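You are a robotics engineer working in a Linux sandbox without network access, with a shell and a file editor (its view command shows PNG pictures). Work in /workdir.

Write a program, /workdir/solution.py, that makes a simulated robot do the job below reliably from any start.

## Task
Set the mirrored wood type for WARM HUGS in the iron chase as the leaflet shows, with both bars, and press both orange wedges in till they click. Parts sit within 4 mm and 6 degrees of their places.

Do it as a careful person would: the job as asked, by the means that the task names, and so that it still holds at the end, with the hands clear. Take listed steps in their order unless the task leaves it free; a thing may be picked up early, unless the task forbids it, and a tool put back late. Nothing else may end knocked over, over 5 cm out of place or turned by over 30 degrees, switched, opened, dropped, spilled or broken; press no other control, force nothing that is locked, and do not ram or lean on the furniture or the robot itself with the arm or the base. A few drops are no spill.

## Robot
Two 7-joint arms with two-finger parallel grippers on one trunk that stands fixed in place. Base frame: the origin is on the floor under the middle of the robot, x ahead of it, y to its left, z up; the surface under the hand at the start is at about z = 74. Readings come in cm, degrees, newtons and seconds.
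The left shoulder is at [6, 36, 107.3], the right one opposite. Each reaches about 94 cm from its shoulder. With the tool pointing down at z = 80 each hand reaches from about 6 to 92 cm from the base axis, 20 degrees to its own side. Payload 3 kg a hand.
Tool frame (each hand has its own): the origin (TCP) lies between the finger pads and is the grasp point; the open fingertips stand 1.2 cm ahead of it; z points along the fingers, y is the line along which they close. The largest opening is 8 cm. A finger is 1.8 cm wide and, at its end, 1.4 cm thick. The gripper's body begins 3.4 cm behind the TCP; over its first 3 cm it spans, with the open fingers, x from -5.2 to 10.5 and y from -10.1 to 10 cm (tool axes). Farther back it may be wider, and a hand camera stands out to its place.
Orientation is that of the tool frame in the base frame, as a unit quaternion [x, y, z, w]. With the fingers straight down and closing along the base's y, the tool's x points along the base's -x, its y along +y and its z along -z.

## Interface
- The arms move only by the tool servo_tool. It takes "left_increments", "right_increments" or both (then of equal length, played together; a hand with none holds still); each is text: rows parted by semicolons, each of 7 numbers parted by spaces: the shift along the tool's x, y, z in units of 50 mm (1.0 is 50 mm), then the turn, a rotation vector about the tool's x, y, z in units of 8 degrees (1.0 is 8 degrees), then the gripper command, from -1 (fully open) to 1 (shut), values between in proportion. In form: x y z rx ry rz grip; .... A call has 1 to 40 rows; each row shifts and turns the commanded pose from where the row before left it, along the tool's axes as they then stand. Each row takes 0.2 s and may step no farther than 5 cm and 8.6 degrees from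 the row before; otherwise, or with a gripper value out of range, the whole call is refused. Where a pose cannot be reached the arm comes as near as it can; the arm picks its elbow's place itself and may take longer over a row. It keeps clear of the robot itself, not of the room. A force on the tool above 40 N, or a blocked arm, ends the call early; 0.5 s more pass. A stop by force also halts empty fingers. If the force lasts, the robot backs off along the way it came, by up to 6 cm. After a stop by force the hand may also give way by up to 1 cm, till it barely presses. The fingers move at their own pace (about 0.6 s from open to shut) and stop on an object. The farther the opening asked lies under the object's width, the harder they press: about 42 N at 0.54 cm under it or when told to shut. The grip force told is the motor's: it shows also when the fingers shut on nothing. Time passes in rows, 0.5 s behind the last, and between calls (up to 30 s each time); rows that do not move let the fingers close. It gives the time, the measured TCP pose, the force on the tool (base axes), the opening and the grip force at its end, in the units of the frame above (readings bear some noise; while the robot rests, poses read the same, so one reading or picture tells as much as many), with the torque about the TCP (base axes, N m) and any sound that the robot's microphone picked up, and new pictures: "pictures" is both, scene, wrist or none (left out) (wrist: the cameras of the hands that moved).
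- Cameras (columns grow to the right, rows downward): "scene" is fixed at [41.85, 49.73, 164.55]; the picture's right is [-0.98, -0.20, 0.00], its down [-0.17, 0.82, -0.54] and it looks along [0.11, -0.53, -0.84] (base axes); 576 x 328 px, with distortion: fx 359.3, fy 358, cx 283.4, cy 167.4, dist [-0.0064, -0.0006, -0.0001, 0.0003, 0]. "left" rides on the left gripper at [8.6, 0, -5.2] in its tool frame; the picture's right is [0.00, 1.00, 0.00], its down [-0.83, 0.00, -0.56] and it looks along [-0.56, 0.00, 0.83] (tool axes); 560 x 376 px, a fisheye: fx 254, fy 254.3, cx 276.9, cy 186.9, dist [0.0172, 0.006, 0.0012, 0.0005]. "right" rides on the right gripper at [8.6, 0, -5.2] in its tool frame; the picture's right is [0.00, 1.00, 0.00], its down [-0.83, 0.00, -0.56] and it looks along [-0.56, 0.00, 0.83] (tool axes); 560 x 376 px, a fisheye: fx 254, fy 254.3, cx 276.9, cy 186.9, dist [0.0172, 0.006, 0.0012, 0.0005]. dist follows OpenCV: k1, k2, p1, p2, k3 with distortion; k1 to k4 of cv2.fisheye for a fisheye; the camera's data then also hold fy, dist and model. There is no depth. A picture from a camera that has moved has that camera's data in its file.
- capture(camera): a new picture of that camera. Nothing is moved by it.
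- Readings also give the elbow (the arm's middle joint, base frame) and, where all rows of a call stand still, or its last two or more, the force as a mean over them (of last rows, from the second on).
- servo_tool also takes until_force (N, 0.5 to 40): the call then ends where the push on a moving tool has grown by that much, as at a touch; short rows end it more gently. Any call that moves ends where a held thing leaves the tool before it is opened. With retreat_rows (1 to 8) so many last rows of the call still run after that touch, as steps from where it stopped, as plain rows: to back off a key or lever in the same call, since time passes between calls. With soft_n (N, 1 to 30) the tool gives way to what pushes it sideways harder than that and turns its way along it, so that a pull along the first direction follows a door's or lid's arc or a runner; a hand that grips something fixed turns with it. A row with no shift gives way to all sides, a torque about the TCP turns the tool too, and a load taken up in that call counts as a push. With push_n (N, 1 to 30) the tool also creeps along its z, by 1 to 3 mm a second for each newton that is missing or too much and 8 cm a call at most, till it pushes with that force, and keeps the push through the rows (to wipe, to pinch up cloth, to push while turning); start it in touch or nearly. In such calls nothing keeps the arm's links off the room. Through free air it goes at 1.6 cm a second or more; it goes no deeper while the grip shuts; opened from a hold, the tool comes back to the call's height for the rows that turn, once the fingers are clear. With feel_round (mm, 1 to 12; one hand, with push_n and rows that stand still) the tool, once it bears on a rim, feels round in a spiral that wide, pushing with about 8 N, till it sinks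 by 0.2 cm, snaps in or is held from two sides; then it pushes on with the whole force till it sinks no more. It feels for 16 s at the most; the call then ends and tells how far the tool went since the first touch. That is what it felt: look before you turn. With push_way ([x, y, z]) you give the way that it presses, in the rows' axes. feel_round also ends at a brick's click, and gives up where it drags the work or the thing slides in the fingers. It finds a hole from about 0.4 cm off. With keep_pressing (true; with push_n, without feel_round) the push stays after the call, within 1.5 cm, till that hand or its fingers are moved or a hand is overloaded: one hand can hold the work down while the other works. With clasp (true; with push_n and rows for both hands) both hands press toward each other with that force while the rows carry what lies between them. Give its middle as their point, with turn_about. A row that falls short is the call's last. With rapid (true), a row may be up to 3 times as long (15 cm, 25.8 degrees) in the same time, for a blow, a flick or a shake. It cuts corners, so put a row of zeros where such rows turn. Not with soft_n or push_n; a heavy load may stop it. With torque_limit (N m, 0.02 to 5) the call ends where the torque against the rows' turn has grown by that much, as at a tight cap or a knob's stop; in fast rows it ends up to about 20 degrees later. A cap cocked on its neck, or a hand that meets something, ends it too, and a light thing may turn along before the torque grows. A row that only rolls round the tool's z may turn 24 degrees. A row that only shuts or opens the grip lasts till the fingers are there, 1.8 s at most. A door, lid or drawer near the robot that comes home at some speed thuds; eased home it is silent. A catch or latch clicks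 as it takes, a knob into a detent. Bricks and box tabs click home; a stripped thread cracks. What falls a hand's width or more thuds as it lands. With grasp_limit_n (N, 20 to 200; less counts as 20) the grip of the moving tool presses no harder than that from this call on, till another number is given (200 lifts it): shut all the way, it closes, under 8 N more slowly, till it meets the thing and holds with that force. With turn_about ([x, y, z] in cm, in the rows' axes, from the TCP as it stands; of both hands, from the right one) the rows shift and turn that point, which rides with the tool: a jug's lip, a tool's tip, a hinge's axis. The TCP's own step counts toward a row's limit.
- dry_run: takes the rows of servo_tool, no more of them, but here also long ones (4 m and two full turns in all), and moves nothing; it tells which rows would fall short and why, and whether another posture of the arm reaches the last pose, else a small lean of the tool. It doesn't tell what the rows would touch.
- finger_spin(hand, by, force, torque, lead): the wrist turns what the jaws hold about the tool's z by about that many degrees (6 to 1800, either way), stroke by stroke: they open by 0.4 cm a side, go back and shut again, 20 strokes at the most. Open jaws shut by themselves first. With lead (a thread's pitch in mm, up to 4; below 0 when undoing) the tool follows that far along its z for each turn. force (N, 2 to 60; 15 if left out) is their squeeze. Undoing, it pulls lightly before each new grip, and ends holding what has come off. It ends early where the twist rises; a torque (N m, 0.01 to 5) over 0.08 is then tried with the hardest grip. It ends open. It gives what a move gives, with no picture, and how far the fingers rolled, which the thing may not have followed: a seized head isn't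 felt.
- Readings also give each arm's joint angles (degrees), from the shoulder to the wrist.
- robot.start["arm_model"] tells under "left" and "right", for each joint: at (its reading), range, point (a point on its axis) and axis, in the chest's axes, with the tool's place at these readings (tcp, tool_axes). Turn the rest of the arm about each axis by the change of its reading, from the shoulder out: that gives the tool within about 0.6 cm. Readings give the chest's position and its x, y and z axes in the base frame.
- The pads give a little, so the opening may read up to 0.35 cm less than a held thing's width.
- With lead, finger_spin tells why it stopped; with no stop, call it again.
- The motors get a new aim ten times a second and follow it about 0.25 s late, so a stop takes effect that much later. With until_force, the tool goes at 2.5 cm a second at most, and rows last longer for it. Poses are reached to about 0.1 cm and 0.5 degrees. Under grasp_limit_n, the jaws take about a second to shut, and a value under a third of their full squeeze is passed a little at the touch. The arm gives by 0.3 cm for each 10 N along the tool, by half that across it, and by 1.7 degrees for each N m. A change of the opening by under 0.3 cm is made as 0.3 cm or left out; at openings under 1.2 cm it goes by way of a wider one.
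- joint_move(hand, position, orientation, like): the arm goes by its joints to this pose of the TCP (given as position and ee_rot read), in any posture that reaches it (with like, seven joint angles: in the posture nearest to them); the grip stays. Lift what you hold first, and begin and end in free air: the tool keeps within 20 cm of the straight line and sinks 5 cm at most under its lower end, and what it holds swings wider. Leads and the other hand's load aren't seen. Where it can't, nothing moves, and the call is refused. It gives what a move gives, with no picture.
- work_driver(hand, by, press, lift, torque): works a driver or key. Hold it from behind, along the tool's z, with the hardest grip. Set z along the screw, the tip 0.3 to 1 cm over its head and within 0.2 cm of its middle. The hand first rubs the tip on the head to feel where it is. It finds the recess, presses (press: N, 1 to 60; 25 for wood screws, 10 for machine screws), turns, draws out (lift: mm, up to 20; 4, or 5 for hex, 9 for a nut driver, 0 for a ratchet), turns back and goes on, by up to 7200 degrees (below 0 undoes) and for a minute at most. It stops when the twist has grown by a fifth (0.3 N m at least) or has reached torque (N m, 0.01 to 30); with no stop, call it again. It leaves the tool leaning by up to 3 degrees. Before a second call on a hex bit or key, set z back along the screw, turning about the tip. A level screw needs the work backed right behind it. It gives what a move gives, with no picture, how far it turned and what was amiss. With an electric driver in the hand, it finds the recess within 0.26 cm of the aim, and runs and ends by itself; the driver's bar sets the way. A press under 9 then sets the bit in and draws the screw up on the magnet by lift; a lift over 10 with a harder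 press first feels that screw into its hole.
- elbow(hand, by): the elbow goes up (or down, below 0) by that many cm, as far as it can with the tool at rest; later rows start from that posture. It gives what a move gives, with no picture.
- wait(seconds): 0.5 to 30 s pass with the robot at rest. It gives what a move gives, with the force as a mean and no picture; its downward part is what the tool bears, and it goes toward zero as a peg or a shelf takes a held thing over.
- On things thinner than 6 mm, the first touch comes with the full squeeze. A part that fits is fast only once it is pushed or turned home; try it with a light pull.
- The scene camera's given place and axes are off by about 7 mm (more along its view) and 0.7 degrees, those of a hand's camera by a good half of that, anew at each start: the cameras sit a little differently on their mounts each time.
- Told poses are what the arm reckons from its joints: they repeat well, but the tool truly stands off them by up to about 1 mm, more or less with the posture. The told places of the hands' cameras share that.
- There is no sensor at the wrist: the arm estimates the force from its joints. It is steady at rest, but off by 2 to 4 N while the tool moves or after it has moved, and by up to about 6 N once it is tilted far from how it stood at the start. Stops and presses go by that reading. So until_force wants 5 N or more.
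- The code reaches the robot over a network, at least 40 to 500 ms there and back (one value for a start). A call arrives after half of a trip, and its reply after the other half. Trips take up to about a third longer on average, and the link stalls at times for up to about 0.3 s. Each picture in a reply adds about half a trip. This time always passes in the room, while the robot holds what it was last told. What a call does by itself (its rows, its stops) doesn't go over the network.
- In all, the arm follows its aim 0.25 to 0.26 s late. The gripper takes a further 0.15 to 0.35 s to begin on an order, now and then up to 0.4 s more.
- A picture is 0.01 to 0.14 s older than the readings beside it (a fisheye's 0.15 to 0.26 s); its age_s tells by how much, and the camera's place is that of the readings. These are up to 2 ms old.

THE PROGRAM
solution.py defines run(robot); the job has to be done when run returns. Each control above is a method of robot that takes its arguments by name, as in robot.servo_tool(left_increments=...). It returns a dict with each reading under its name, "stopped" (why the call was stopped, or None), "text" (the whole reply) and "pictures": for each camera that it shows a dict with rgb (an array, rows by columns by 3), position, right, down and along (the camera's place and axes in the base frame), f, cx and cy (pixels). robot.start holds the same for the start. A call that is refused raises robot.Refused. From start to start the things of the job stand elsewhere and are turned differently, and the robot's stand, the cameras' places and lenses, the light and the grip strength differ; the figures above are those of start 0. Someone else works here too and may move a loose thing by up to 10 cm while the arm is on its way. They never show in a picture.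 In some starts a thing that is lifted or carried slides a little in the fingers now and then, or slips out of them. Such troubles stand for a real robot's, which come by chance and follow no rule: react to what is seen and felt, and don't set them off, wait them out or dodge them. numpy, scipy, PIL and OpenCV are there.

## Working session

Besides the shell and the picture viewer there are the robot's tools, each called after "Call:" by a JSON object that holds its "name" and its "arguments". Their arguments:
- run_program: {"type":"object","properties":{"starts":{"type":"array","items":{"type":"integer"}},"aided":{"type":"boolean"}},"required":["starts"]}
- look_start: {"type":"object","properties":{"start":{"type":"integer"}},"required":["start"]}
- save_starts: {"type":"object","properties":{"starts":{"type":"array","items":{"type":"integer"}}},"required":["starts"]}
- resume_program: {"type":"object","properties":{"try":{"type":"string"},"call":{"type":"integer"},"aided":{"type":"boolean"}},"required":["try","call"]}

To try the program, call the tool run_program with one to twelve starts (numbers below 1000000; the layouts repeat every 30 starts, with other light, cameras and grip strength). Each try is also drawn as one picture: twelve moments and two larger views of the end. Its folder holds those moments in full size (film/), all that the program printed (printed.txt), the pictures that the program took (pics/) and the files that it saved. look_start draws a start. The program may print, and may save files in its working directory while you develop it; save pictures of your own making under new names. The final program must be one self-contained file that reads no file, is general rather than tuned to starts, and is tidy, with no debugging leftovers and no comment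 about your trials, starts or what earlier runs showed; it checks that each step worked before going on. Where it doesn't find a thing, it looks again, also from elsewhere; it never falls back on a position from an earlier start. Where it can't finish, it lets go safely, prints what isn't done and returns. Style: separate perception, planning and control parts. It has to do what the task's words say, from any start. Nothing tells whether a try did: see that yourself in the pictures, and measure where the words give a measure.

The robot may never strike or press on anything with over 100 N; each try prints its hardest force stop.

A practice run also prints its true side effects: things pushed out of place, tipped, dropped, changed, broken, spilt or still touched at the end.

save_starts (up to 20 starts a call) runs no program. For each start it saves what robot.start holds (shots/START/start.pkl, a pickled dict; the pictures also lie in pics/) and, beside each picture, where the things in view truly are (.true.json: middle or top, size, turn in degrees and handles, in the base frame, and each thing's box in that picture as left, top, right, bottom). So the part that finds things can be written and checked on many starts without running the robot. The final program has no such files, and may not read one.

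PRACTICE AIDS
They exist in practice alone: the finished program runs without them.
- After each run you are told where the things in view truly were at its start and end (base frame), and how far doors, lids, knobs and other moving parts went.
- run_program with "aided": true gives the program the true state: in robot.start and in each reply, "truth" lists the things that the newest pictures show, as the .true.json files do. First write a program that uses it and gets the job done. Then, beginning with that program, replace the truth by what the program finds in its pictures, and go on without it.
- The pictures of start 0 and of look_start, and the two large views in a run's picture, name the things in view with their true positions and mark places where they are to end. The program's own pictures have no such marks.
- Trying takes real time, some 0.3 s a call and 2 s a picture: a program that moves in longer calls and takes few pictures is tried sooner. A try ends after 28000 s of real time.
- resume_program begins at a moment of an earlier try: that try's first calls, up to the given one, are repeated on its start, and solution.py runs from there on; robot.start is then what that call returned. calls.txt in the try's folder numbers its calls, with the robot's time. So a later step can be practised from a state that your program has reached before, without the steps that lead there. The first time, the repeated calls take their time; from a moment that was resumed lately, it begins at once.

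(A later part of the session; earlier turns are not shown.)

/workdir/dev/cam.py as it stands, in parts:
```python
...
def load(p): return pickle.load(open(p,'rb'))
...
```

Call:
{"name": "run_program", "arguments": {"starts": [5010,5011,5012,5013,5014,5015,5016,5017,5018,5019,5020,5021]}}

```text
start 5010: the program ran to its end; ended at 957 s after 563 calls; force stops 0; side effects: none; picture: runs/040_start5010/film.png
truly, at the start (base frame, cm): letter w block middle [66.3, -24.0, 75.8], turned -86.0 degrees; letter a block middle [60.9, 17.8, 75.8], turned 177.0 degrees; letter r block middle [40.1, -25.6, 75.8], turned -43.0 degrees; letter m block middle [43.2, 0.2, 75.8], turned 117.0 degrees; heart block middle [71.1, 19.5, 75.8], turned 174.0 degrees; brown reglet bar middle [39.2, 12.5, 75.4], turned 105.0 degrees; fir block middle [53.4, -29.4, 75.8], turned -111.0 degrees; letter h block middle [52.0, 11.1, 75.8], turned 145.0 degrees; letter u block middle [70.3, -13.7, 75.8], turned 5.0 degrees; letter g block middle [74.6, 28.6, 75.5], turned 21.0 degrees; letter s block middle [78.8, -29.4, 75.2], turned -173.0 degrees; snowflake block middle [48.7, -14.6, 75.8], turned 88.0 degrees; blue foot stick middle [65.4, -36.4, 75.4], turned 173.0 degrees; orange quoin wedge middle [45.6, 27.5, 75.3], turned -119.0 degrees; orange quoin wedge middle [40.8, -5.5, 75.3], turned -151.0 degrees; green project board middle [55.8, -2.0, 74.3], turned -90.0 degrees
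truly, at the end (base frame, cm): letter w block middle [64.3, -7.5, 76.2], turned -90.0 degrees; letter a block middle [64.3, -4.0, 76.2], turned -90.0 degrees; letter r block middle [64.3, -1.2, 76.2], turned -90.0 degrees; letter m block middle [64.2, 1.9, 76.2], turned -90.0 degrees; heart block middle [64.2, 4.8, 76.2], turned -90.0 degrees; brown reglet bar middle [61.9, -1.8, 75.8], turned 90.0 degrees; fir block middle [59.5, -8.6, 76.2], turned -90.0 degrees; letter h block middle [59.5, -6.1, 76.2], turned -90.0 degrees; letter u block middle [59.5, -3.4, 76.2], turned -90.0 degrees; letter g block middle [59.4, -0.8, 76.2], turned -90.0 degrees; letter s block middle [59.4, 1.6, 76.2], turned -90.0 degrees; snowflake block middle [59.4, 4.3, 76.2], turned -90.0 degrees; blue foot stick middle [57.0, -2.0, 75.8], turned -90.0 degrees; orange quoin wedge middle [55.6, 2.2, 76.0], turned 90.0 degrees; orange quoin wedge middle [55.6, -6.2, 76.0], turned 91.0 degrees
fir: the fir is not at its place yet
foot stick: stopped in row 21 (right hand): the held thing left the tool; the commanded pose is now the measured one
The form is set and locked.

start 5011: the program ran to its end; ended at 836 s after 517 calls; force stops 0; side effects: none; picture: runs/040_start5011/film.png
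truly, at the start (base frame, cm): letter w block middle [74.0, -19.3, 75.6], turned -96.0 degrees; letter a block middle [74.7, 41.8, 75.5], turned -128.0 degrees; letter r block middle [42.8, -3.2, 75.8], turned -155.0 degrees; letter m block middle [43.0, 10.0, 75.8], turned 28.0 degrees; heart block middle [71.8, 17.7, 75.8], turned -21.0 degrees; brown reglet bar middle [40.6, 33.2, 75.4], turned 69.0 degrees; fir block middle [69.8, -28.8, 75.6], turned 151.0 degrees; letter h block middle [50.0, 43.1, 75.8], turned 90.0 degrees; letter u block middle [66.3, -9.9, 75.8], turned 49.0 degrees; letter g block middle [70.7, 30.6, 75.8], turned -21.0 degrees; letter s block middle [68.7, -23.0, 75.8], turned -172.0 degrees; snowflake block middle [59.1, 43.2, 75.8], turned -118.0 degrees; blue foot stick middle [54.1, -26.6, 75.4], turned -129.0 degrees; orange quoin wedge middle [50.3, 7.3, 75.3], turned -55.0 degrees; orange quoin wedge middle [36.5, -9.2, 74.7], turned 104.0 degrees; iron chase middle [60.3, 8.0, 75.4], turned -90.0 degrees
truly, at the end (base frame, cm): letter w block middle [64.3, 2.5, 76.2], turned -90.0 degrees; letter a block middle [64.3, 6.1, 76.2], turned -90.0 degrees; letter r block middle [64.3, 8.9, 76.2], turned -90.0 degrees; letter m block middle [64.3, 12.0, 76.2], turned -90.0 degrees; heart block middle [64.3, 14.9, 76.2], turned -90.0 degrees; brown reglet bar middle [61.9, 8.2, 75.8], turned 90.0 degrees; fir block middle [59.5, 1.5, 76.2], turned -90.0 degrees; letter h block middle [59.5, 4.0, 76.2], turned -90.0 degrees; letter u block middle [59.5, 6.7, 76.2], turned -90.0 degrees; letter g block middle [59.5, 9.3, 76.2], turned -90.0 degrees; letter s block middle [59.5, 11.7, 76.2], turned -90.0 degrees; snowflake block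 middle [59.5, 14.4, 76.2], turned -90.0 degrees; blue foot stick middle [57.1, 8.1, 75.8], turned -90.0 degrees; orange quoin wedge middle [55.6, 4.0, 76.0], turned 90.0 degrees; orange quoin wedge middle [55.6, 12.4, 76.0], turned 89.0 degrees
The form is set and locked.

start 5012: the program ran to its end; ended at 888 s after 586 calls; force stops 0; side effects: none; picture: runs/040_start5012/film.png
truly, at the start (base frame, cm): letter w block middle [76.3, -12.5, 75.8], turned -98.0 degrees; letter a block middle [75.6, 40.2, 75.8], turned -161.0 degrees; letter r block middle [55.4, -6.4, 75.8], turned 153.0 degrees; letter m block middle [56.7, 41.9, 75.8], turned 63.0 degrees; heart block middle [76.1, 25.6, 75.8], turned 102.0 degrees; brown reglet bar middle [57.2, 22.4, 75.4], turned 168.0 degrees; fir block middle [65.2, -26.8, 75.8], turned 7.0 degrees; letter h block middle [49.7, 33.0, 75.8], turned -151.0 degrees; letter u block middle [73.7, -4.8, 75.8], turned 127.0 degrees; letter g block middle [76.7, 12.9, 75.8], turned 15.0 degrees; letter s block middle [66.4, -19.5, 75.8], turned 109.0 degrees; snowflake block middle [43.9, 8.6, 75.8], turned -126.0 degrees; blue foot stick middle [40.9, -3.2, 74.6], turned 81.0 degrees; orange quoin wedge middle [44.4, 20.1, 75.3], turned -178.0 degrees; orange quoin wedge middle [50.5, 7.3, 75.3], turned 131.0 degrees; iron chase middle [65.3, 8.0, 75.4], turned -90.0 degrees
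truly, at the end (base frame, cm): letter w block middle [69.3, 2.4, 76.2], turned -90.0 degrees; letter a block middle [69.3, 6.0, 76.2], turned -90.0 degrees; letter r block middle [69.3, 8.8, 76.2], turned -90.0 degrees; letter m block middle [69.3, 11.9, 76.2], turned -90.0 degrees; heart block middle [69.3, 14.8, 76.2], turned -90.0 degrees; brown reglet bar middle [66.9, 8.1, 75.8], turned 90.0 degrees; fir block middle [64.5, 1.4, 76.2], turned -90.0 degrees; letter h block middle [64.5, 3.9, 76.2], turned -90.0 degrees; letter u block middle [64.5, 6.6, 76.2], turned -90.0 degrees; letter g block middle [64.5, 9.2, 76.2], turned -90.0 degrees; letter s block middle [64.5, 11.6, 76.2], turned -90.0 degrees; snowflake block middle [64.5, 14.3, 76.2], turned -90.0 degrees; blue foot stick middle [62.1, 8.0, 75.8], turned 90.0 degrees; orange quoin wedge middle [60.7, 12.3, 76.0], turned 90.0 degrees; orange quoin wedge middle [60.6, 3.9, 76.0], turned 90.0 degrees
The form is set and locked.

start 5013: the program ran to its end; ended at 1031 s after 552 calls; force stops 0; side effects: none; picture: runs/040_start5013/film.png
truly, at the start (base frame, cm): letter w block middle [72.5, -15.6, 75.8], turned 43.0 degrees; letter a block middle [82.0, 32.8, 75.2], turned 140.0 degrees; letter r block middle [47.8, -22.3, 75.8], turned 110.0 degrees; letter m block middle [54.6, 37.8, 75.8], turned 73.0 degrees; heart block middle [68.3, 36.6, 75.8], turned -71.0 degrees; brown reglet bar middle [50.5, 25.9, 75.4], turned -131.0 degrees; fir block middle [64.9, -31.7, 75.8], turned -175.0 degrees; letter h block middle [78.2, 38.6, 75.8], turned 103.0 degrees; letter u block middle [76.7, 15.7, 75.8], turned -91.0 degrees; letter g block middle [71.5, 20.3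, 75.8], turned 110.0 degrees; letter s block middle [76.7, -22.0, 75.8], turned 174.0 degrees; snowflake block middle [44.9, 16.0, 75.8], turned -121.0 degrees; blue foot stick middle [47.7, -6.4, 75.4], turned -107.0 degrees; orange quoin wedge middle [59.8, 37.1, 75.3], turned -131.0 degrees; orange quoin wedge middle [64.9, -23.7, 75.3], turned -124.0 degrees; iron chase middle [65.3, 3.0, 75.4], turned -90.0 degrees
truly, at the end (base frame, cm): letter w block middle [69.2, -2.6, 76.2], turned -90.0 degrees; letter a block middle [69.2, 1.0, 76.2], turned -90.0 degrees; letter r block middle [69.2, 3.8, 76.2], turned -90.0 degrees; letter m block middle [69.2, 6.9, 76.2], turned -90.0 degrees; heart block middle [69.2, 9.8, 76.2], turned -90.0 degrees; brown reglet bar middle [66.8, 3.1, 75.8], turned -90.0 degrees; fir block middle [64.4, -3.6, 76.2], turned -90.0 degrees; letter h block middle [64.4, -1.1, 76.2], turned -90.0 degrees; letter u block middle [64.4, 1.6, 76.2], turned -90.0 degrees; letter g block middle [64.4, 4.2, 76.2], turned -90.0 degrees; letter s block middle [64.4, 6.6, 76.2], turned -90.0 degrees; snowflake block middle [64.4, 9.3, 76.2], turned -90.0 degrees; blue foot stick middle [62.0, 3.0, 75.8], turned -90.0 degrees; orange quoin wedge middle [60.5, 7.3, 76.0], turned 90.0 degrees; orange quoin wedge middle [60.5, -1.1, 76.0], turned 89.0 degrees
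The form is set and locked.

start 5014: the program ran to its end; ended at 891 s after 587 calls; force stops 0; side effects: none; picture: runs/040_start5014/film.png
truly, at the start (base frame, cm): letter w block middle [74.6, -29.0, 75.6], turned 139.0 degrees; letter a block middle [76.2, 31.5, 75.2], turned 100.0 degrees; letter r block middle [60.1, -20.5, 75.8], turned 88.0 degrees; letter m block middle [49.5, 35.3, 75.8], turned 26.0 degrees; heart block middle [71.9, 14.9, 75.8], turned -22.0 degrees; brown reglet bar middle [43.4, 14.9, 75.4], turned -170.0 degrees; fir block middle [51.3, -27.2, 75.8], turned 146.0 degrees; letter h block middle [64.3, 39.6, 75.7], turned -17.0 degrees; letter u block middle [70.0, -12.5, 75.8], turned -174.0 degrees; letter g block middle [64.5, 28.6, 75.8], turned 114.0 degrees; letter s block middle [62.1, -27.2, 75.8], turned -37.0 degrees; snowflake block middle [42.0, 24.5, 75.8], turned 147.0 degrees; blue foot stick middle [41.4, -19.1, 75.4], turned -101.0 degrees; orange quoin wedge middle [45.6, 10.5, 75.3], turned -165.0 degrees; orange quoin wedge middle [56.4, -29.3, 75.3], turned -25.0 degrees; iron chase middle [60.3, 3.0, 75.4], turned -90.0 degrees
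truly, at the end (base frame, cm): letter w block middle [64.2, -2.6, 76.2], turned -90.0 degrees; letter a block middle [64.2, 0.9, 76.2], turned -90.0 degrees; letter r block middle [64.2, 3.7, 76.2], turned -90.0 degrees; letter m block middle [64.2, 6.8, 76.2], turned -90.0 degrees; heart block middle [64.2, 9.7, 76.2], turned -90.0 degrees; brown reglet bar middle [61.7, 3.1, 75.8], turned -90.0 degrees; fir block middle [59.3, -3.7, 76.2], turned -90.0 degrees; letter h block middle [59.3, -1.2, 76.2], turned -90.0 degrees; letter u block middle [59.3, 1.5, 76.2], turned -90.0 degrees; letter g block middle [59.3, 4.1, 76.2], turned -90.0 degrees; letter s block middle [59.3, 6.5, 76.2], turned -90.0 degrees; snowflake block middle [59.3, 9.2, 76.2], turned -90.0 degrees; blue foot stick middle [56.9, 3.1, 75.8], turned -90.0 degrees; orange quoin wedge middle [55.6, 7.2, 76.0], turned 90.0 degrees; orange quoin wedge middle [55.6, -1.2, 76.0], turned 91.0 degrees
G: the G is not at its place yet
The form is set and locked.

start 5015: the program ran to its end; ended at 871 s after 534 calls; force stops 0; side effects: none; picture: runs/040_start5015/film.png
truly, at the start (base frame, cm): letter w block middle [88.8, -28.7, 75.2], turned 172.0 degrees; letter a block middle [77.9, 27.1, 75.8], turned -52.0 degrees; letter r block middle [55.8, -15.2, 75.8], turned -87.0 degrees; letter m block middle [63.0, 13.4, 75.8], turned -99.0 degrees; heart block middle [69.9, 17.9, 75.8], turned -54.0 degrees; brown reglet bar middle [45.9, 26.2, 75.4], turned 106.0 degrees; fir block middle [50.6, -26.6, 75.8], turned -16.0 degrees; letter h block middle [65.7, 29.0, 75.8], turned -32.0 degrees; letter u block middle [67.3, -26.0, 75.8], turned 17.0 degrees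; letter g block middle [76.4, 19.3, 75.8], turned 88.0 degrees; letter s block middle [75.5, -5.1, 75.8], turned -119.0 degrees; snowflake block middle [58.5, 35.1, 75.6], turned 148.0 degrees; blue foot stick middle [47.6, 4.3, 75.4], turned 129.0 degrees; orange quoin wedge middle [56.1, 19.3, 75.3], turned -104.0 degrees; orange quoin wedge middle [57.0, -23.1, 75.3], turned 100.0 degrees; green project board middle [60.8, -2.0, 74.3], turned -90.0 degrees
truly, at the end (base frame, cm): letter w block middle [69.3, -7.5, 76.2], turned -90.0 degrees; letter a block middle [69.3, -4.0, 76.2], turned -90.0 degrees; letter r block middle [69.3, -1.1, 76.2], turned -90.0 degrees; letter m block middle [69.3, 2.0, 76.2], turned -90.0 degrees; heart block middle [69.3, 4.9, 76.2], turned -90.0 degrees; brown reglet bar middle [66.9, -1.9, 75.8], turned 90.0 degrees; fir block middle [64.5, -8.6, 76.2], turned -90.0 degrees; letter h block middle [64.5, -6.0, 76.2], turned -90.0 degrees; letter u block middle [64.5, -3.3, 76.2], turned -90.0 degrees; letter g block middle [64.5, -0.7, 76.2], turned -90.0 degrees; letter s block middle [64.5, 1.7, 76.2], turned -90.0 degrees; snowflake block middle [64.5, 4.3, 76.2], turned -90.0 degrees; blue foot stick middle [62.1, -1.9, 75.8], turned 90.0 degrees; orange quoin wedge middle [60.6, 2.3, 76.0], turned 90.0 degrees; orange quoin wedge middle [60.7, -6.1, 76.0], turned 90.0 degrees
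The form is set and locked.

start 5016: the program ran to its end; ended at 996 s after 633 calls; force stops 1, the hardest at 40 N; side effects: none; picture: runs/040_start5016/film.png
truly, at the start (base frame, cm): letter w block middle [71.7, -12.3, 75.8], turned 100.0 degrees; letter a block middle [71.0, 27.4, 75.8], turned -119.0 degrees; letter r block middle [44.1, -33.6, 75.8], turned 32.0 degrees; letter m block middle [42.2, 29.5, 75.8], turned -46.0 degrees; heart block middle [70.7, 21.4, 75.8], turned -148.0 degrees; brown reglet bar middle [42.0, 2.2, 75.4], turned 152.0 degrees; fir block middle [45.3, -22.4, 75.8], turned 137.0 degrees; letter h block middle [38.0, 16.2, 75.7], turned 56.0 degrees; letter u block middle [66.3, -17.0, 75.8], turned 180.0 degrees; letter g block middle [71.1, 8.0, 75.8], turned 42.0 degrees; letter s block middle [62.3, -17.6, 75.8], turned 164.0 degrees; snowflake block middle [48.0, 20.3, 75.8], turned -21.0 degrees; blue foot stick middle [53.9, 12.0, 75.4], turned -5.0 degrees; orange quoin wedge middle [50.3, 30.3, 75.3], turned -154.0 degrees; orange quoin wedge middle [42.1, -15.6, 75.3], turned -63.0 degrees; iron chase middle [60.3, -2.0, 75.4], turned -90.0 degrees
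truly, at the end (base frame, cm): letter w block middle [64.2, -7.6, 76.2], turned -90.0 degrees; letter a block middle [64.2, -4.0, 76.2], turned -90.0 degrees; letter r block middle [64.2, -1.2, 76.2], turned -90.0 degrees; letter m block middle [64.2, 1.9, 76.2], turned -90.0 degrees; heart block middle [64.2, 4.8, 76.2], turned -90.0 degrees; brown reglet bar middle [61.8, -2.0, 75.8], turned 90.0 degrees; fir block middle [59.4, -8.5, 76.2], turned -90.0 degrees; letter h block middle [59.4, -6.1, 76.2], turned -90.0 degrees; letter u block middle [59.4, -3.4, 76.2], turned -90.0 degrees; letter g block middle [59.4, -0.8, 76.2], turned -90.0 degrees; letter s block middle [59.4, 1.6, 76.2], turned -90.0 degrees; snowflake block middle [59.4, 4.3, 76.2], turned -90.0 degrees; blue foot stick middle [57.0, -1.8, 75.8], turned -90.0 degrees; orange quoin wedge middle [55.6, 2.3, 76.0], turned -88.0 degrees; orange quoin wedge middle [55.5, -6.1, 76.0], turned 90.0 degrees
M: stopped in row 1 (left hand): the force on the tool passed its limit at 40 N (the readings are from after the stop); the commanded pose is now the measured one
H: stopped in row 7 (left hand): the held thing left the tool; the commanded pose is now the measured one
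The form is set and locked.

start 5017: the program ran to its end; ended at 902 s after 513 calls; force stops 0; side effects: none; picture: runs/040_start5017/film.png
truly, at the start (base frame, cm): letter w block middle [69.8, -15.1, 75.8], turned -178.0 degrees; letter a block middle [61.5, 35.4, 75.8], turned 16.0 degrees; letter r block middle [57.0, -17.6, 75.8], turned -165.0 degrees; letter m block middle [62.9, 43.4, 75.8], turned 115.0 degrees; heart block middle [72.2, 36.4, 75.8], turned -115.0 degrees; brown reglet bar middle [41.4, 24.0, 75.4], turned -137.0 degrees; fir block middle [42.2, 8.5, 75.8], turned 134.0 degrees; letter h block middle [41.3, 15.1, 75.8], turned -84.0 degrees; letter u block middle [72.0, -22.1, 75.8], turned -177.0 degrees; letter g block middle [65.0, 24.3, 75.8], turned -102.0 degrees; letter s block middle [71.3, 7.1, 75.8], turned -100.0 degrees; snowflake block middle [53.0, 29.7, 75.8], turned 172.0 degrees; blue foot stick middle [43.6, -9.3, 75.4], turned 90.0 degrees; orange quoin wedge middle [47.1, 11.5, 75.3], turned 105.0 degrees; orange quoin wedge middle [46.9, -20.4, 75.3], turned -142.0 degrees; green project board middle [55.8, 8.0, 74.3], turned -90.0 degrees
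truly, at the end (base frame, cm): letter w block middle [64.3, 2.3, 76.2], turned -90.0 degrees; letter a block middle [64.3, 5.8, 76.2], turned -90.0 degrees; letter r block middle [64.3, 8.7, 76.2], turned -90.0 degrees; letter m block middle [64.3, 11.8, 76.2], turned -90.0 degrees; heart block middle [64.3, 14.7, 76.2], turned -90.0 degrees; brown reglet bar middle [61.9, 7.9, 75.8], turned -90.0 degrees; fir block middle [59.5, 1.4, 76.2], turned -90.0 degrees; letter h block middle [59.5, 3.8, 76.2], turned -90.0 degrees; letter u block middle [59.5, 6.5, 76.2], turned -90.0 degrees; letter g block middle [59.5, 9.1, 76.2], turned -90.0 degrees; letter s block middle [59.5, 11.5, 76.2], turned -90.0 degrees; snowflake block middle [59.5, 14.2, 76.2], turned -90.0 degrees; blue foot stick middle [57.1, 7.9, 75.8], turned 90.0 degrees; orange quoin wedge middle [55.7, 12.2, 76.0], turned 90.0 degrees; orange quoin wedge middle [55.6, 3.8, 76.0], turned 90.0 degrees
The form is set and locked.

start 5018: the program ran to its end; ended at 1005 s after 560 calls; force stops 0; side effects: none; picture: runs/040_start5018/film.png
truly, at the start (base frame, cm): letter w block middle [79.3, -24.7, 75.6], turned 29.0 degrees; letter a block middle [74.9, 38.6, 75.8], turned 64.0 degrees; letter r block middle [54.7, -3.5, 75.8], turned 160.0 degrees; letter m block middle [50.1, 17.7, 75.8], turned 119.0 degrees; heart block middle [68.9, 19.9, 75.8], turned 94.0 degrees; brown reglet bar middle [47.2, 35.9, 75.4], turned 100.0 degrees; fir block middle [42.8, -14.7, 75.7], turned 134.0 degrees; letter h block middle [54.4, 11.4, 75.8], turned 94.0 degrees; letter u block middle [75.7, 13.1, 75.8], turned -108.0 degrees; letter g block middle [66.4, 39.0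, 75.8], turned -83.0 degrees; letter s block middle [68.7, -17.7, 75.8], turned -144.0 degrees; snowflake block middle [64.5, 27.4, 75.8], turned 145.0 degrees; blue foot stick middle [55.2, -19.7, 75.4], turned -161.0 degrees; orange quoin wedge middle [78.7, 43.3, 75.2], turned -16.0 degrees; orange quoin wedge middle [54.0, 7.0, 75.3], turned -150.0 degrees; iron chase middle [65.3, 8.0, 75.4], turned -90.0 degrees
truly, at the end (base frame, cm): letter w block middle [69.4, 2.4, 76.2], turned -90.0 degrees; letter a block middle [69.4, 6.0, 76.2], turned -90.0 degrees; letter r block middle [69.4, 8.8, 76.2], turned -90.0 degrees; letter m block middle [69.4, 11.9, 76.2], turned -90.0 degrees; heart block middle [69.3, 14.8, 76.2], turned -90.0 degrees; brown reglet bar middle [67.0, 8.2, 75.8], turned 90.0 degrees; fir block middle [64.6, 1.3, 76.2], turned -90.0 degrees; letter h block middle [64.6, 3.9, 76.2], turned -90.0 degrees; letter u block middle [64.6, 6.6, 76.2], turned -90.0 degrees; letter g block middle [64.5, 9.2, 76.2], turned -90.0 degrees; letter s block middle [64.5, 11.6, 76.2], turned -90.0 degrees; snowflake block middle [64.5, 14.3, 76.2], turned -90.0 degrees; blue foot stick middle [62.1, 8.0, 75.8], turned -90.0 degrees; orange quoin wedge middle [60.7, 3.8, 76.0], turned 90.0 degrees; orange quoin wedge middle [60.7, 12.2, 76.0], turned 90.0 degrees
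The form is set and locked.

start 5019: the program ran to its end; ended at 773 s after 490 calls; force stops 0; side effects: none; picture: runs/040_start5019/film.png
truly, at the start (base frame, cm): letter w block middle [71.2, 3.1, 75.8], turned -142.0 degrees; letter a block middle [71.0, 17.0, 75.8], turned -27.0 degrees; letter r block middle [48.2, -6.8, 75.8], turned -128.0 degrees; letter m block middle [38.8, 21.5, 75.8], turned -158.0 degrees; heart block middle [71.8, 25.2, 75.8], turned -60.0 degrees; brown reglet bar middle [46.6, 41.8, 75.4], turned 29.0 degrees; fir block middle [42.1, 5.7, 75.8], turned -171.0 degrees; letter h block middle [39.5, 12.8, 75.8], turned 72.0 degrees; letter u block middle [61.2, -19.0, 75.8], turned 154.0 degrees; letter g block middle [65.9, 27.9, 75.8], turned 7.0 degrees; letter s block middle [68.6, -23.6, 75.8], turned 93.0 degrees; snowflake block middle [58.2, 36.4, 75.8], turned -128.0 degrees; blue foot stick middle [50.0, -18.7, 75.4], turned -27.0 degrees; orange quoin wedge middle [46.9, 15.5, 75.3], turned 53.0 degrees; orange quoin wedge middle [50.6, -1.4, 75.3], turned -84.0 degrees; letterpress leaflet middle [88.2, -1.2, 87.3], turned -89.0 degrees
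truly, at the end (base frame, cm): letter w block middle [64.2, 2.4, 76.2], turned -90.0 degrees; letter a block middle [64.2, 5.9, 76.2], turned -90.0 degrees; letter r block middle [64.2, 8.8, 76.2], turned -90.0 degrees; letter m block middle [64.1, 11.9, 76.2], turned -90.0 degrees; heart block middle [64.1, 14.8, 76.2], turned -90.0 degrees; brown reglet bar middle [61.7, 8.1, 75.8], turned -90.0 degrees; fir block middle [59.3, 1.4, 76.2], turned -90.0 degrees; letter h block middle [59.3, 3.9, 76.2], turned -90.0 degrees; letter u block middle [59.3, 6.6, 76.2], turned -90.0 degrees; letter g block middle [59.3, 9.2, 76.2], turned -90.0 degrees; letter s block middle [59.3, 11.6, 76.2], turned -90.0 degrees; snowflake block middle [59.3, 14.2, 76.2], turned -90.0 degrees; blue foot stick middle [56.9, 8.0, 75.8], turned -90.0 degrees; orange quoin wedge middle [55.5, 12.2, 76.0], turned 90.0 degrees; orange quoin wedge middle [55.5, 3.8, 76.0], turned 90.0 degrees
The form is set and locked.

start 5020: the program ran to its end; ended at 1065 s after 618 calls; force stops 0; side effects: none; picture: runs/040_start5020/film.png
truly, at the start (base frame, cm): letter w block middle [64.8, -17.8, 75.8], turned -128.0 degrees; letter a block middle [67.7, 31.6, 75.8], turned -109.0 degrees; letter r block middle [37.5, -18.5, 75.6], turned 178.0 degrees; letter m block middle [60.2, 34.7, 75.6], turned -55.0 degrees; heart block middle [71.5, 9.3, 75.8], turned 172.0 degrees; brown reglet bar middle [51.2, 12.1, 75.4], turned -171.0 degrees; fir block middle [58.9, -34.2, 75.8], turned -141.0 degrees; letter h block middle [53.4, 33.4, 75.8], turned -124.0 degrees; letter u block middle [70.6, 1.8, 75.8], turned 112.0 degrees; letter g block middle [74.7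, 31.6, 75.5], turned -102.0 degrees; letter s block middle [74.4, -26.8, 75.6], turned 71.0 degrees; snowflake block middle [45.4, 25.0, 75.8], turned 132.0 degrees; blue foot stick middle [49.6, -33.8, 75.4], turned -97.0 degrees; orange quoin wedge middle [47.8, -8.8, 75.3], turned 168.0 degrees; orange quoin wedge middle [50.0, -19.7, 75.3], turned 84.0 degrees; green project board middle [55.8, -2.0, 74.3], turned -90.0 degrees
truly, at the end (base frame, cm): letter w block middle [64.2, -7.6, 76.2], turned -90.0 degrees; letter a block middle [64.3, -4.0, 76.2], turned -90.0 degrees; letter r block middle [64.3, -1.2, 76.2], turned -90.0 degrees; letter m block middle [64.3, 1.9, 76.2], turned -90.0 degrees; heart block middle [64.3, 4.8, 76.2], turned -90.0 degrees; brown reglet bar middle [61.9, -1.8, 75.8], turned -90.0 degrees; fir block middle [59.4, -8.6, 76.2], turned -90.0 degrees; letter h block middle [59.5, -6.0, 76.2], turned -90.0 degrees; letter u block middle [59.5, -3.3, 76.2], turned -90.0 degrees; letter g block middle [59.5, -0.7, 76.2], turned -90.0 degrees; letter s block middle [59.5, 1.7, 76.2], turned -90.0 degrees; snowflake block middle [59.5, 4.3, 76.2], turned -90.0 degrees; blue foot stick middle [57.1, -1.9, 75.8], turned -90.0 degrees; orange quoin wedge middle [55.7, 2.4, 76.0], turned 90.0 degrees; orange quoin wedge middle [55.6, -6.0, 76.0], turned 90.0 degrees
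A: stopped in row 3 (left hand): the held thing left the tool; the commanded pose is now the measured one
snowflake: the snowflake is not at its place yet
The form is set and locked.

start 5021: the program ran to its end; ended at 826 s after 527 calls; force stops 0; side effects: none; picture: runs/040_start5021/film.png
truly, at the start (base frame, cm): letter w block middle [82.5, -16.4, 75.8], turned 100.0 degrees; letter a block middle [80.7, 42.8, 75.8], turned -24.0 degrees; letter r block middle [69.0, -6.3, 75.8], turned -99.0 degrees; letter m block middle [52.9, 39.7, 75.8], turned -93.0 degrees; heart block middle [74.0, 28.7, 75.8], turned -152.0 degrees; brown reglet bar middle [52.7, 30.1, 75.4], turned 161.0 degrees; fir block middle [67.0, -22.6, 75.8], turned -157.0 degrees; letter h block middle [67.5, 45.5, 75.8], turned 10.0 degrees; letter u block middle [80.3, 13.1, 75.8], turned -11.0 degrees; letter g block middle [72.9, 43.2, 75.8], turned -113.0 degrees; letter s block middle [80.6, -10.3, 75.8], turned -79.0 degrees; snowflake block middle [61.2, 48.6, 75.8], turned -16.0 degrees; blue foot stick middle [62.4, -12.0, 75.4], turned -1.0 degrees; orange quoin wedge middle [60.1, 10.2, 75.3], turned 27.0 degrees; orange quoin wedge middle [46.6, 3.9, 74.7], turned 79.0 degrees; green project board middle [65.8, 13.0, 74.3], turned -90.0 degrees
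truly, at the end (base frame, cm): letter w block middle [74.4, 7.4, 76.2], turned -91.0 degrees; letter a block middle [74.4, 10.9, 76.2], turned -91.0 degrees; letter r block middle [74.5, 13.7, 76.2], turned -90.0 degrees; letter m block middle [74.5, 16.8, 76.2], turned -90.0 degrees; heart block middle [74.5, 19.7, 76.2], turned -90.0 degrees; brown reglet bar middle [72.1, 13.0, 75.8], turned 89.0 degrees; fir block middle [69.6, 6.4, 76.2], turned -91.0 degrees; letter h block middle [69.6, 8.9, 76.2], turned -91.0 degrees; letter u block middle [69.6, 11.6, 76.2], turned -91.0 degrees; letter g block middle [69.7, 14.2, 76.2], turned -91.0 degrees; letter s block middle [69.7, 16.6, 76.2], turned -91.0 degrees; snowflake block middle [69.7, 19.2, 76.2], turned -91.0 degrees; blue foot stick middle [67.3, 13.1, 75.8], turned -91.0 degrees; orange quoin wedge middle [65.9, 17.2, 76.0], turned 89.0 degrees; orange quoin wedge middle [65.8, 8.8, 76.0], turned 90.0 degrees
The form is set and locked.
```

```bash
cd /workdir && cat runs/040_start5016/printed.txt; ls runs/040_start5016 runs/040_start5016/film; grep -n -i -E "force|click|stop" runs/040_start5016/calls.txt | head -40; grep -n -i "wedge" solution.py | head -120
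```

```text
M: stopped in row 1 (left hand): the force on the tool passed its limit at 40 N (the readings are from after the stop); the commanded pose is now the measured one
H: stopped in row 7 (left hand): the held thing left the tool; the commanded pose is now the measured one
The form is set and locked.
runs/040_start5016:
calls.txt
film
film.png
pics
printed.txt
solution.py

runs/040_start5016/film:
00_0s.png
01_35s.png
02_72s.png
03_115s.png
04_160s.png
05_228s.png
06_355s.png
07_487s.png
08_633s.png
09_744s.png
10_869s.png
11_996s.png
1:"""Sets the wood type for WARM HUGS in the iron chase and locks it with the two wedges.
307:WEDGE_CORNERS = np.array([(x, side * half, z) for x in (-1.8, 1.8) for side in (-1, 1)
309:WEDGE = Shape("wedge", "orange", WEDGE_CORNERS, [ABOUT_FACE], [turn(X, 90), turn(X, 72), turn(Y, 90), UPSIDE_DOWN])
310:WEDGES = ["left wedge", "right wedge"]
311:SHAPES = {**BLOCKS, **BARS, **dict.fromkeys(WEDGES, WEDGE)}
325:    for name, y in zip(WEDGES, (np.mean(RIBS[2:]), np.mean(RIBS[:2]))):
326:        places[name] = Pose(((head - INNER[0]) / 2, y, WEDGE.size[2] / 2), upright)
456:        """How much each pixel looks like a thing of this colour; the fringes of inked type are no wedge."""
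829:LEAST_SCORE = {"block": 0.62, "wedge": 0.55, "bar": 0.45}
1096:        if len(charts) == 1:  # in glare a wedge looks brown, which gives it away once all else is set
1098:        found += [match_silhouettes(view, bench, point, [WEDGE])
1110:            if sighting.score > LEAST_SCORE[sighting.shape.kind] - 0.25 * (sighting.shape is WEDGE):
1137:SEATED = {"block": (0.5, 0.7, 0.25, 7), "bar": (0.35, 0.35, 0.25, 2.5), "wedge": (0.45, 0.3, 0.6, 7)}
1138:NEARLY_SEATED = {"block": (4, 4, 0.25, 25), "bar": (4, 3.5, 1, 12), "wedge": (0, 0, 0, 0)}
1287:                                   + 0.02 / (1 + away) + 0.1 * (astray < 1.5) + 0.03 * (name == WEDGES[0]))
1327:WEDGE_OFFSET = 0.5  # a wedge is held off its middle, so that the fingers get down behind the foot stick
1328:GRASP_OFFSETS = {"block": [0], "wedge": [0, 1, -1], "bar": [0, 3, -3, 5.5, -5.5, 6.8, -6.8]}
1329:WEDGE_TRIALS = (0, 0.08, -0.08, 0.16, -0.16, 0.24, -0.24)
1498:    return upright(0 if name in WEDGES else -90 * reach.sign).T @ PLACES[name].R
1504:        tapering = shape.kind == "wedge" and axis == 1 and pose.R[2, 2] < -0.5
1516:            tool = grasp(shape, pose, closing, 0.8 if name in FIRST_ROW else 0.65, along=WEDGE_OFFSET * (name in WEDGES))
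1527:            tool = grasp(shape, pose, closing, 0.55 if shape.kind == "wedge" else 0.8, TIP_FROM)
1573:    wedged = min(gap(shape.solids_at(pose), obstacles), 0) - 0.2
1577:        if (not bench.table.covers(pose.p + shift, -1) or gap(swept, obstacles) < wedged
1627:    shape, tips = SHAPES[name], held.inverse() @ (TIP * Z - WEDGE_OFFSET * (name in WEDGES) * X)
1651:    that, a bar is left with one end on the rail, and a wedge feels for the gap between its ribs.
1664:    def wedge_way(aside):
1683:    if shape.kind == "wedge":
1684:        return map(wedge_way, WEDGE_TRIALS)
2239:        """Presses the wedge with the shut fingers, a little harder each time; true if it clicks."""
2241:        head = bench.chase @ Pose(PLACES[name].p + (WEDGE.size[2] / 2 + TIP + 0.1) * Z, upright(0))
2265:        self.complete(list(PLACES)[:-len(WEDGES)], tries)
2268:            silent = [name for name in WEDGES if self.clicked() < len(WEDGES) and not self.press(name)]
2269:            if self.clicked() >= len(WEDGES):
2278:        return jobs + ["the wedges have not both clicked"] * (self.clicked() < len(WEDGES))
```

View /workdir/runs/040_start5016/film.png

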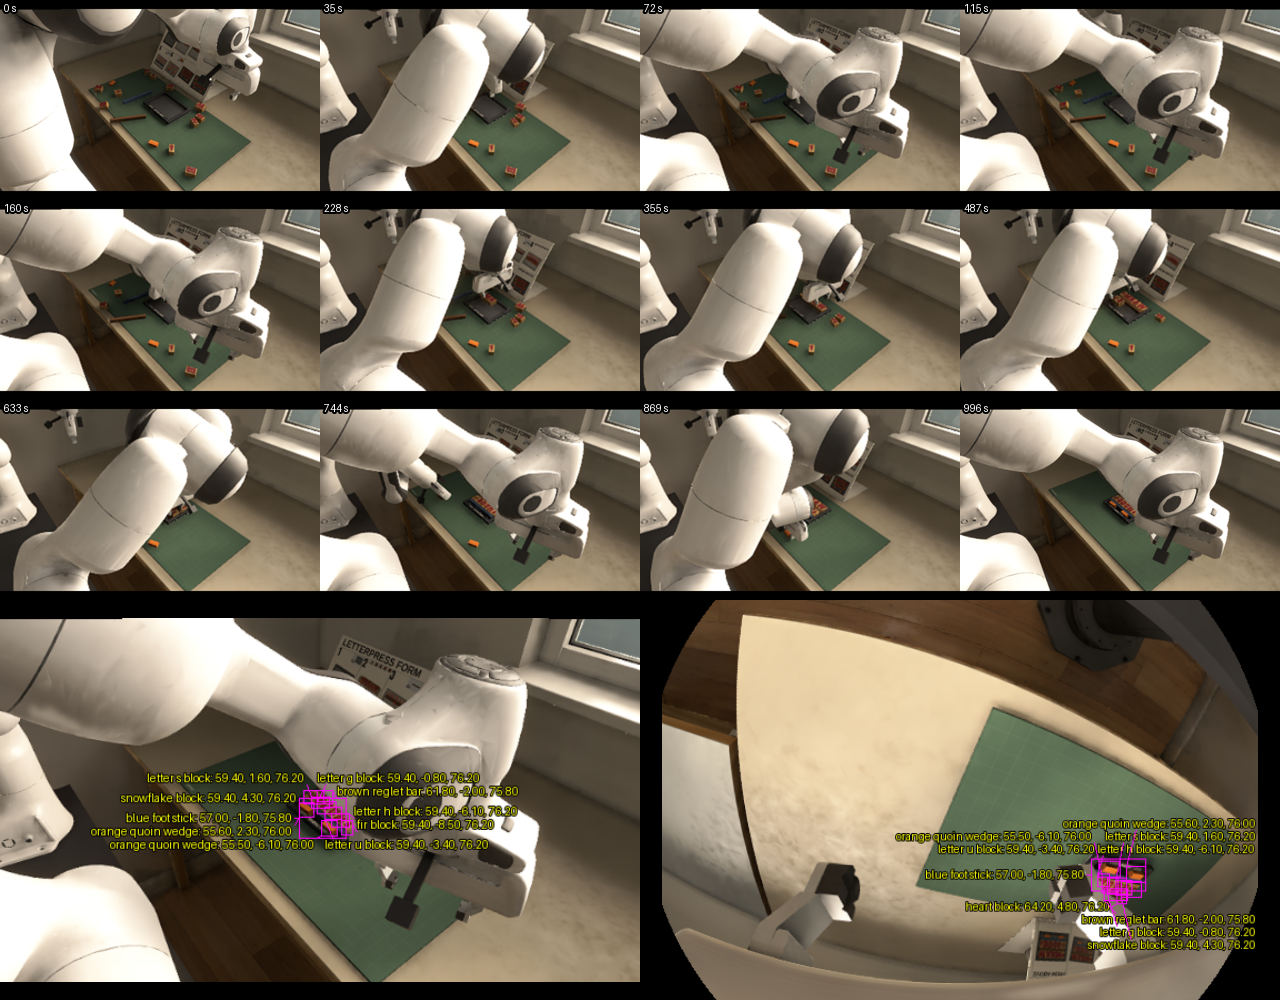

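```bash
cd /workdir && sed -n 300,312p solution.py; cat dev/ends.py; head -5 runs/040_start5016/calls.txt | cut -c1-250; awk 'NR>=95 && NR<=150' runs/040_start5016/calls.txt | cut -c1-230
```

```text
ABOUT_FACE, UPSIDE_DOWN = turn(Z, 180), turn(X, 180)
FALLEN = [turn(X, 90), turn(X, -90), turn(Y, 90), turn(Y, -90), UPSIDE_DOWN]
BLOCKS = {name: Shape("block", "wood", corners((width, DEPTH, BODY)),
                      [ABOUT_FACE] * (name in BARE_SPOTS), FALLEN, GLYPHS[name], BARE_SPOTS.get(name))
          for name, width in {**FIRST_ROW, **SECOND_ROW}.items()}
BARS = {name: Shape("bar", colour, corners(BAR), [ABOUT_FACE, UPSIDE_DOWN, turn(Y, 180)], [turn(X, 90)])
        for name, colour in (("reglet", "brown"), ("foot stick", "blue"))}
WEDGE_CORNERS = np.array([(x, side * half, z) for x in (-1.8, 1.8) for side in (-1, 1)
                          for half, z in ((0.7, 1.0), (0.7, -0.1), (0.4, -1.0))])
WEDGE = Shape("wedge", "orange", WEDGE_CORNERS, [ABOUT_FACE], [turn(X, 90), turn(X, 72), turn(Y, 90), UPSIDE_DOWN])
WEDGES = ["left wedge", "right wedge"]
SHAPES = {**BLOCKS, **BARS, **dict.fromkeys(WEDGES, WEDGE)}

import glob,sys,os
from PIL import Image,ImageDraw
runs=sorted(glob.glob('runs/'+sys.argv[1]+'*'))
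W,H=380,300
S=Image.new('RGB',(4*W,3*H))
for i,r in enumerate(runs):
    p=sorted([f for f in glob.glob(r+'/pics/*.png') if 'scene' not in f],key=lambda f:int(os.path.basename(f).split('_')[0]))
    im=Image.open(p[-1]).crop((150,60,410,265)).resize((W,H),Image.LANCZOS)
    ImageDraw.Draw(im).text((4,4),r[5:]+' '+os.path.basename(p[-1])+' n=%d'%len(p),fill='yellow')
    S.paste(im,(i%4*W,i//4*H))
S.save('tmp/ends.png')
1 1.6 s servo_tool
2 3.4 s servo_tool
3 4.9 s servo_tool
4 5.7 s servo_tool
5 7.4 s servo_tool
95 159.9 s servo_tool
96 161.8 s servo_tool
97 163.4 s servo_tool
98 164.4 s servo_tool
99 165.4 s servo_tool
100 166.8 s servo_tool
101 166.9 s dry_run
102 167.0 s dry_run
103 168.6 s servo_tool
104 169.4 s servo_tool
105 170.4 s dry_run
106 173.6 s servo_tool
107 174.3 s servo_tool
108 175.9 s servo_tool
109 178.4 s joint_move
110 178.5 s dry_run
111 181.3 s servo_tool
112 182.1 s servo_tool
113 182.5 s dry_run
114 183.7 s servo_tool
115 185.7 s servo_tool
116 187.7 s servo_tool
117 188.8 s servo_tool
118 189.6 s servo_tool
119 189.9 s dry_run
120 191.5 s servo_tool
121 194.3 s servo_tool
122 195.8 s servo_tool
123 197.4 s servo_tool
124 197.5 s dry_run
125 204.3 s servo_tool
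126 205.1 s servo_tool
127 205.5 s dry_run
128 207.3 s servo_tool
129 209.2 s servo_tool
130 210.9 s servo_tool
131 212.2 s servo_tool
132 215.6 s servo_tool
133 216.4 s servo_tool
134 217.5 s servo_tool
135 219.6 s servo_tool
136 221.9 s servo_tool
137 223.2 s servo_tool
138 224.6 s servo_tool
139 226.2 s servo_tool
140 227.5 s servo_tool
141 228.3 s servo_tool
142 229.8 s servo_tool
143 232.3 s joint_move
144 232.4 s dry_run
145 235.8 s servo_tool
146 237.3 s servo_tool
147 238.0 s dry_run
148 239.7 s servo_tool
149 241.4 s servo_tool
150 243.3 s servo_tool
```

```bash
cd /workdir && python dev/ends.py 040; ls -la tmp/ends.png; cmp solution.py solution_040_final.py && cmp solution.py runs/040_start5021/solution.py && echo same
```

```text
-rw-r--r-- 1 agent agent 1454839 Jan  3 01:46 tmp/ends.png
same
```

View /workdir/tmp/ends.png

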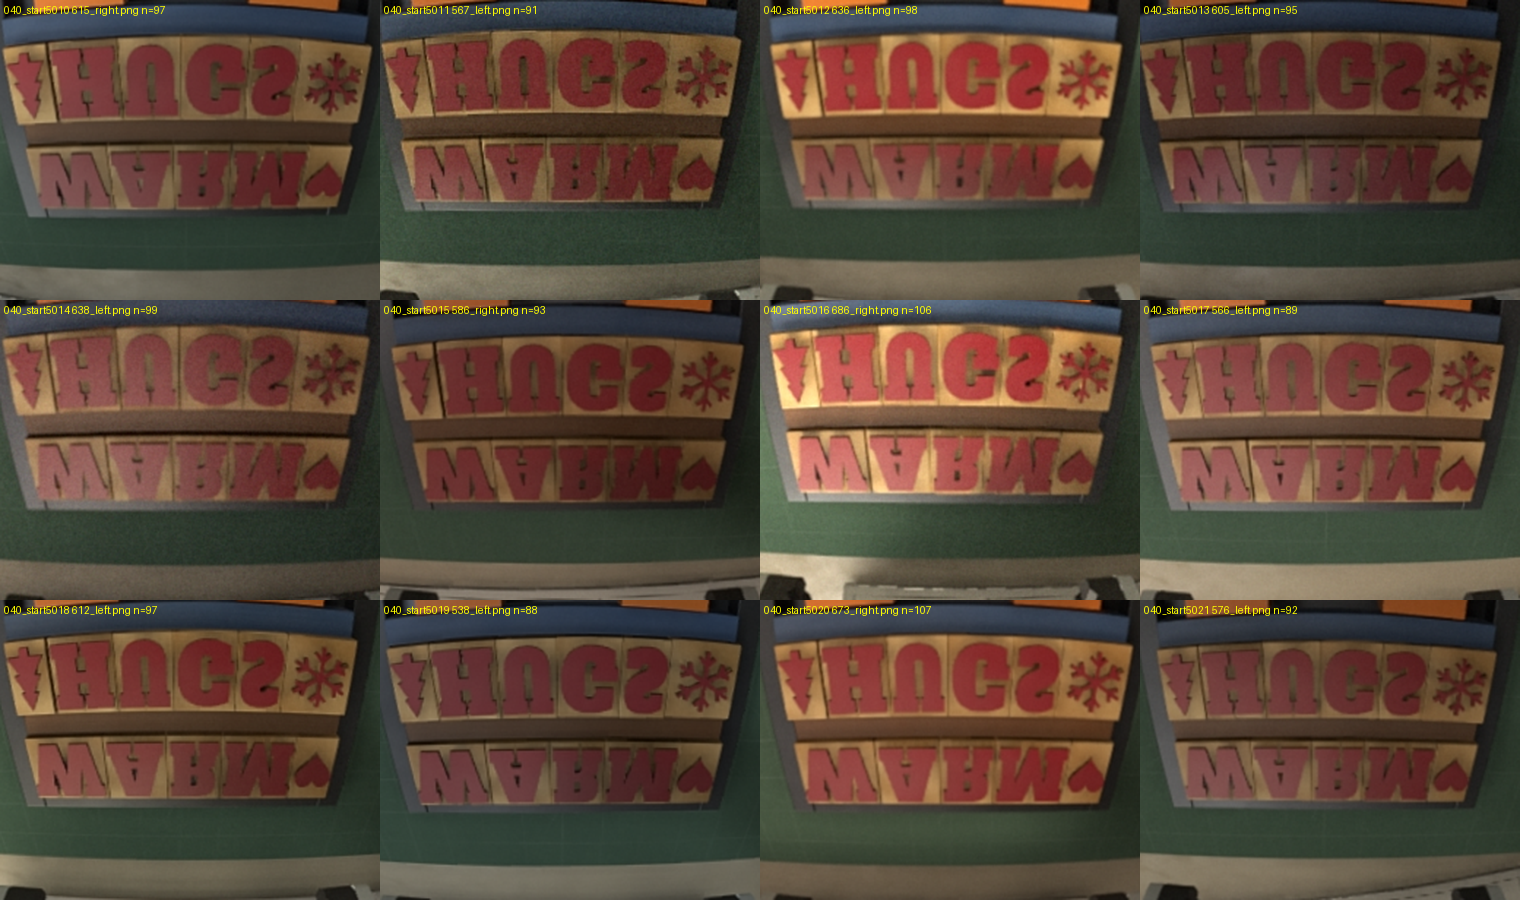

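```bash
cd /workdir && ls runs/040_start5016/pics | grep png | tr '\n' ' '; cat dev/strip.py; sed -n 2225,2293p solution.py
```

```text
000_left.png 000_right.png 000_scene.png 004_left.png 007_left.png 011_right.png 013_right.png 017_right.png 020_right.png 022_right.png 025_right.png 027_right.png 030_right.png 032_right.png 042_left.png 044_left.png 047_left.png 049_left.png 052_left.png 054_left.png 057_left.png 059_left.png 062_left.png 064_left.png 067_left.png 072_right.png 074_right.png 077_right.png 079_right.png 085_left.png 095_left.png 104_left.png 108_left.png 116_left.png 129_left.png 132_left.png 138_right.png 145_right.png 154_right.png 162_right.png 171_right.png 176_left.png 183_left.png 192_left.png 200_left.png 208_left.png 214_right.png 220_right.png 229_right.png 236_right.png 244_right.png 252_right.png 263_right.png 268_left.png 271_left.png 277_right.png 283_left.png 286_left.png 294_left.png 309_left.png 312_left.png 320_left.png 328_left.png 333_right.png 337_right.png 344_right.png 352_right.png 358_left.png 365_left.png 374_left.png 379_right.png 386_right.png 395_right.png 400_left.png 415_left.png 422_left.png 431_left.png 436_right.png 443_right.png 454_right.png 459_left.png 466_left.png 481_left.png 485_right.png 490_left.png 497_left.png 505_left.png 511_left.png 520_left.png 526_left.png 534_left.png 540_left.png 549_left.png 555_left.png 565_left.png 573_left.png 580_left.png 585_right.png 588_right.png 594_right.png 603_right.png 609_right.png 619_right.png 626_right.png 637_right.png 639_right.png 686_right.png import sys,glob
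from PIL import Image,ImageDraw,ImageEnhance
run=sys.argv[1]; ids=sys.argv[2:]
W,H=500,375
S=Image.new('RGB',(3*W,((len(ids)+2)//3)*H))
for i,n in enumerate(ids):
    f=glob.glob(f'runs/{run}/pics/{n}_*.png')[0]
    im=ImageEnhance.Brightness(Image.open(f).convert('RGB').crop((80,40,480,340)).resize((W,H),Image.LANCZOS)).enhance(1.3)
    ImageDraw.Draw(im).text((4,4),f.split('/')[-1],fill='yellow'); S.paste(im,(i%3*W,i//3*H))
S.save('tmp/a.png')

    def inspect(self):
        """Looks over the type from above; a block that is not at its place counts as loose again."""
        bench = self.bench
        reach = min(REACHES, key=lambda reach: np.linalg.norm(bench.chase.p - reach.shoulder))
        view = self.look_from(reach, Pose(bench.chase @ vec(3, 0, 12), upright(0)))
        bench.track_chase(view)
        for name in [name for name in bench.form if name in BLOCKS]:
            expected = bench.chase @ bench.form.pop(name)
            score, pose = measure(view, bench, SHAPES[name], expected)
            if score < LEAST_SCORE[SHAPES[name].kind] or not bench.seat(name, pose):
                bench.expect(name, pose)

    def press(self, name):
        """Presses the wedge with the shut fingers, a little harder each time; true if it clicks."""
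        bench = self.bench
        head = bench.chase @ Pose(PLACES[name].p + (WEDGE.size[2] / 2 + TIP + 0.1) * Z, upright(0))
        arm = self.use(min(REACHES, key=lambda reach: reach.strain(head) + 2 * (reach is not self.arm.reach)))
        arm.asked = 0.0
        self.travel(head.shifted(1.5 * Z))
        arm.move(head.shifted(0.6 * Z), step=0.5)
        rest, heard = arm.force[2], self.sounds.count("snap")
        while (self.sounds.count("snap") == heard and arm.force[2] - rest < HARDEST_PRESS
               and arm.aim.p[2] > head.p[2] - 1.6):
            arm.push(arm.aim.shifted(-0.08 * Z), step=0.1)
        arm.push(head.shifted(0.3 * Z), step=0.04)
        arm.move(head.shifted(4 * Z), step=1.0)
        return self.sounds.count("snap") > heard

    def clicked(self):
        return self.sounds.count("snap") - self.sounds.count("pop")

    def complete(self, names, tries):
        while not all(name in self.bench.form for name in names):
            self.set_parts(names, tries)
            self.inspect()

    def work(self):
        self.prepare()
        tries = dict.fromkeys(PLACES, 0)
        self.complete(list(PLACES)[:-len(WEDGES)], tries)
        for _ in range(3):
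            self.complete(list(PLACES), tries)
            silent = [name for name in WEDGES if self.clicked() < len(WEDGES) and not self.press(name)]
            if self.clicked() >= len(WEDGES):
                break
            for name in silent:
                self.bench.expect(name, self.bench.chase @ self.bench.form[name])
        self.inspect()

    def undone(self):
        form = self.bench.form if self.bench else {}
        jobs = [f"the {name} is not set" for name in PLACES if name not in form]
        return jobs + ["the wedges have not both clicked"] * (self.clicked() < len(WEDGES))

    def finish(self):
        if self.bench and self.arm:
            self.recover()
            self.park()


def run(robot):
    job = Job(robot)
    for step in (job.work, job.finish):
        try:
            step()
        except (Setback, robot.Refused) as trouble:
            print("Stopped:", trouble)
    print("Not done: " + "; ".join(job.undone()) if job.undone() else "The form is set and locked.")
```

```bash
cd /workdir && python dev/strip.py 040_start5016 171 176 183 192 200 208; sed -n 155,200p runs/040_start5016/calls.txt | tr '\n' ';'; for i in 176 183 192 200 208; do python -c "
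import json;d=json.load(open('runs/040_start5016/pics/${i}_left.json'));print($i,d.get('position'),d.get('along'))"; done
```

```text
155 250.1 s servo_tool;156 251.6 s servo_tool;157 253.2 s servo_tool;158 253.3 s dry_run;159 256.5 s servo_tool;160 257.3 s servo_tool;161 257.9 s dry_run;162 259.1 s servo_tool;163 260.9 s servo_tool;164 262.8 s servo_tool;165 264.0 s servo_tool;166 267.8 s servo_tool;167 268.6 s servo_tool;168 269.7 s servo_tool;169 272.5 s servo_tool;170 274.3 s servo_tool;171 275.7 s servo_tool;172 276.9 s servo_tool;173 278.5 s servo_tool;174 279.8 s servo_tool;175 280.6 s servo_tool;176 282.2 s servo_tool;177 284.9 s joint_move;178 285.0 s dry_run;179 288.2 s servo_tool;180 289.0 s servo_tool;181 290.1 s dry_run;182 291.2 s servo_tool;183 293.0 s servo_tool;184 294.7 s servo_tool;185 295.9 s servo_tool;186 296.7 s servo_tool;187 297.0 s dry_run;188 302.2 s servo_tool;189 305.1 s servo_tool;190 306.3 s servo_tool;191 307.9 s servo_tool;192 308.0 s dry_run;193 311.2 s servo_tool;194 312.0 s servo_tool;195 313.0 s dry_run;196 316.4 s servo_tool;197 318.2 s servo_tool;198 319.4 s servo_tool;199 320.8 s servo_tool;200 321.6 s servo_tool;176 [63.52, 31.64, 87.24] [0.4889, -0.2808, -0.8259]
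183 [63.57, 31.53, 86.03] [0.4916, -0.2767, -0.8257]
192 [72.09, 29.23, 87.33] [-0.2804, -0.4882, -0.8264]
200 [63.95, 4.16, 86.09] [-0.0033, -0.5622, -0.827]
208 [64.04, 4.26, 87.85] [-0.0018, -0.5477, -0.8367]
```

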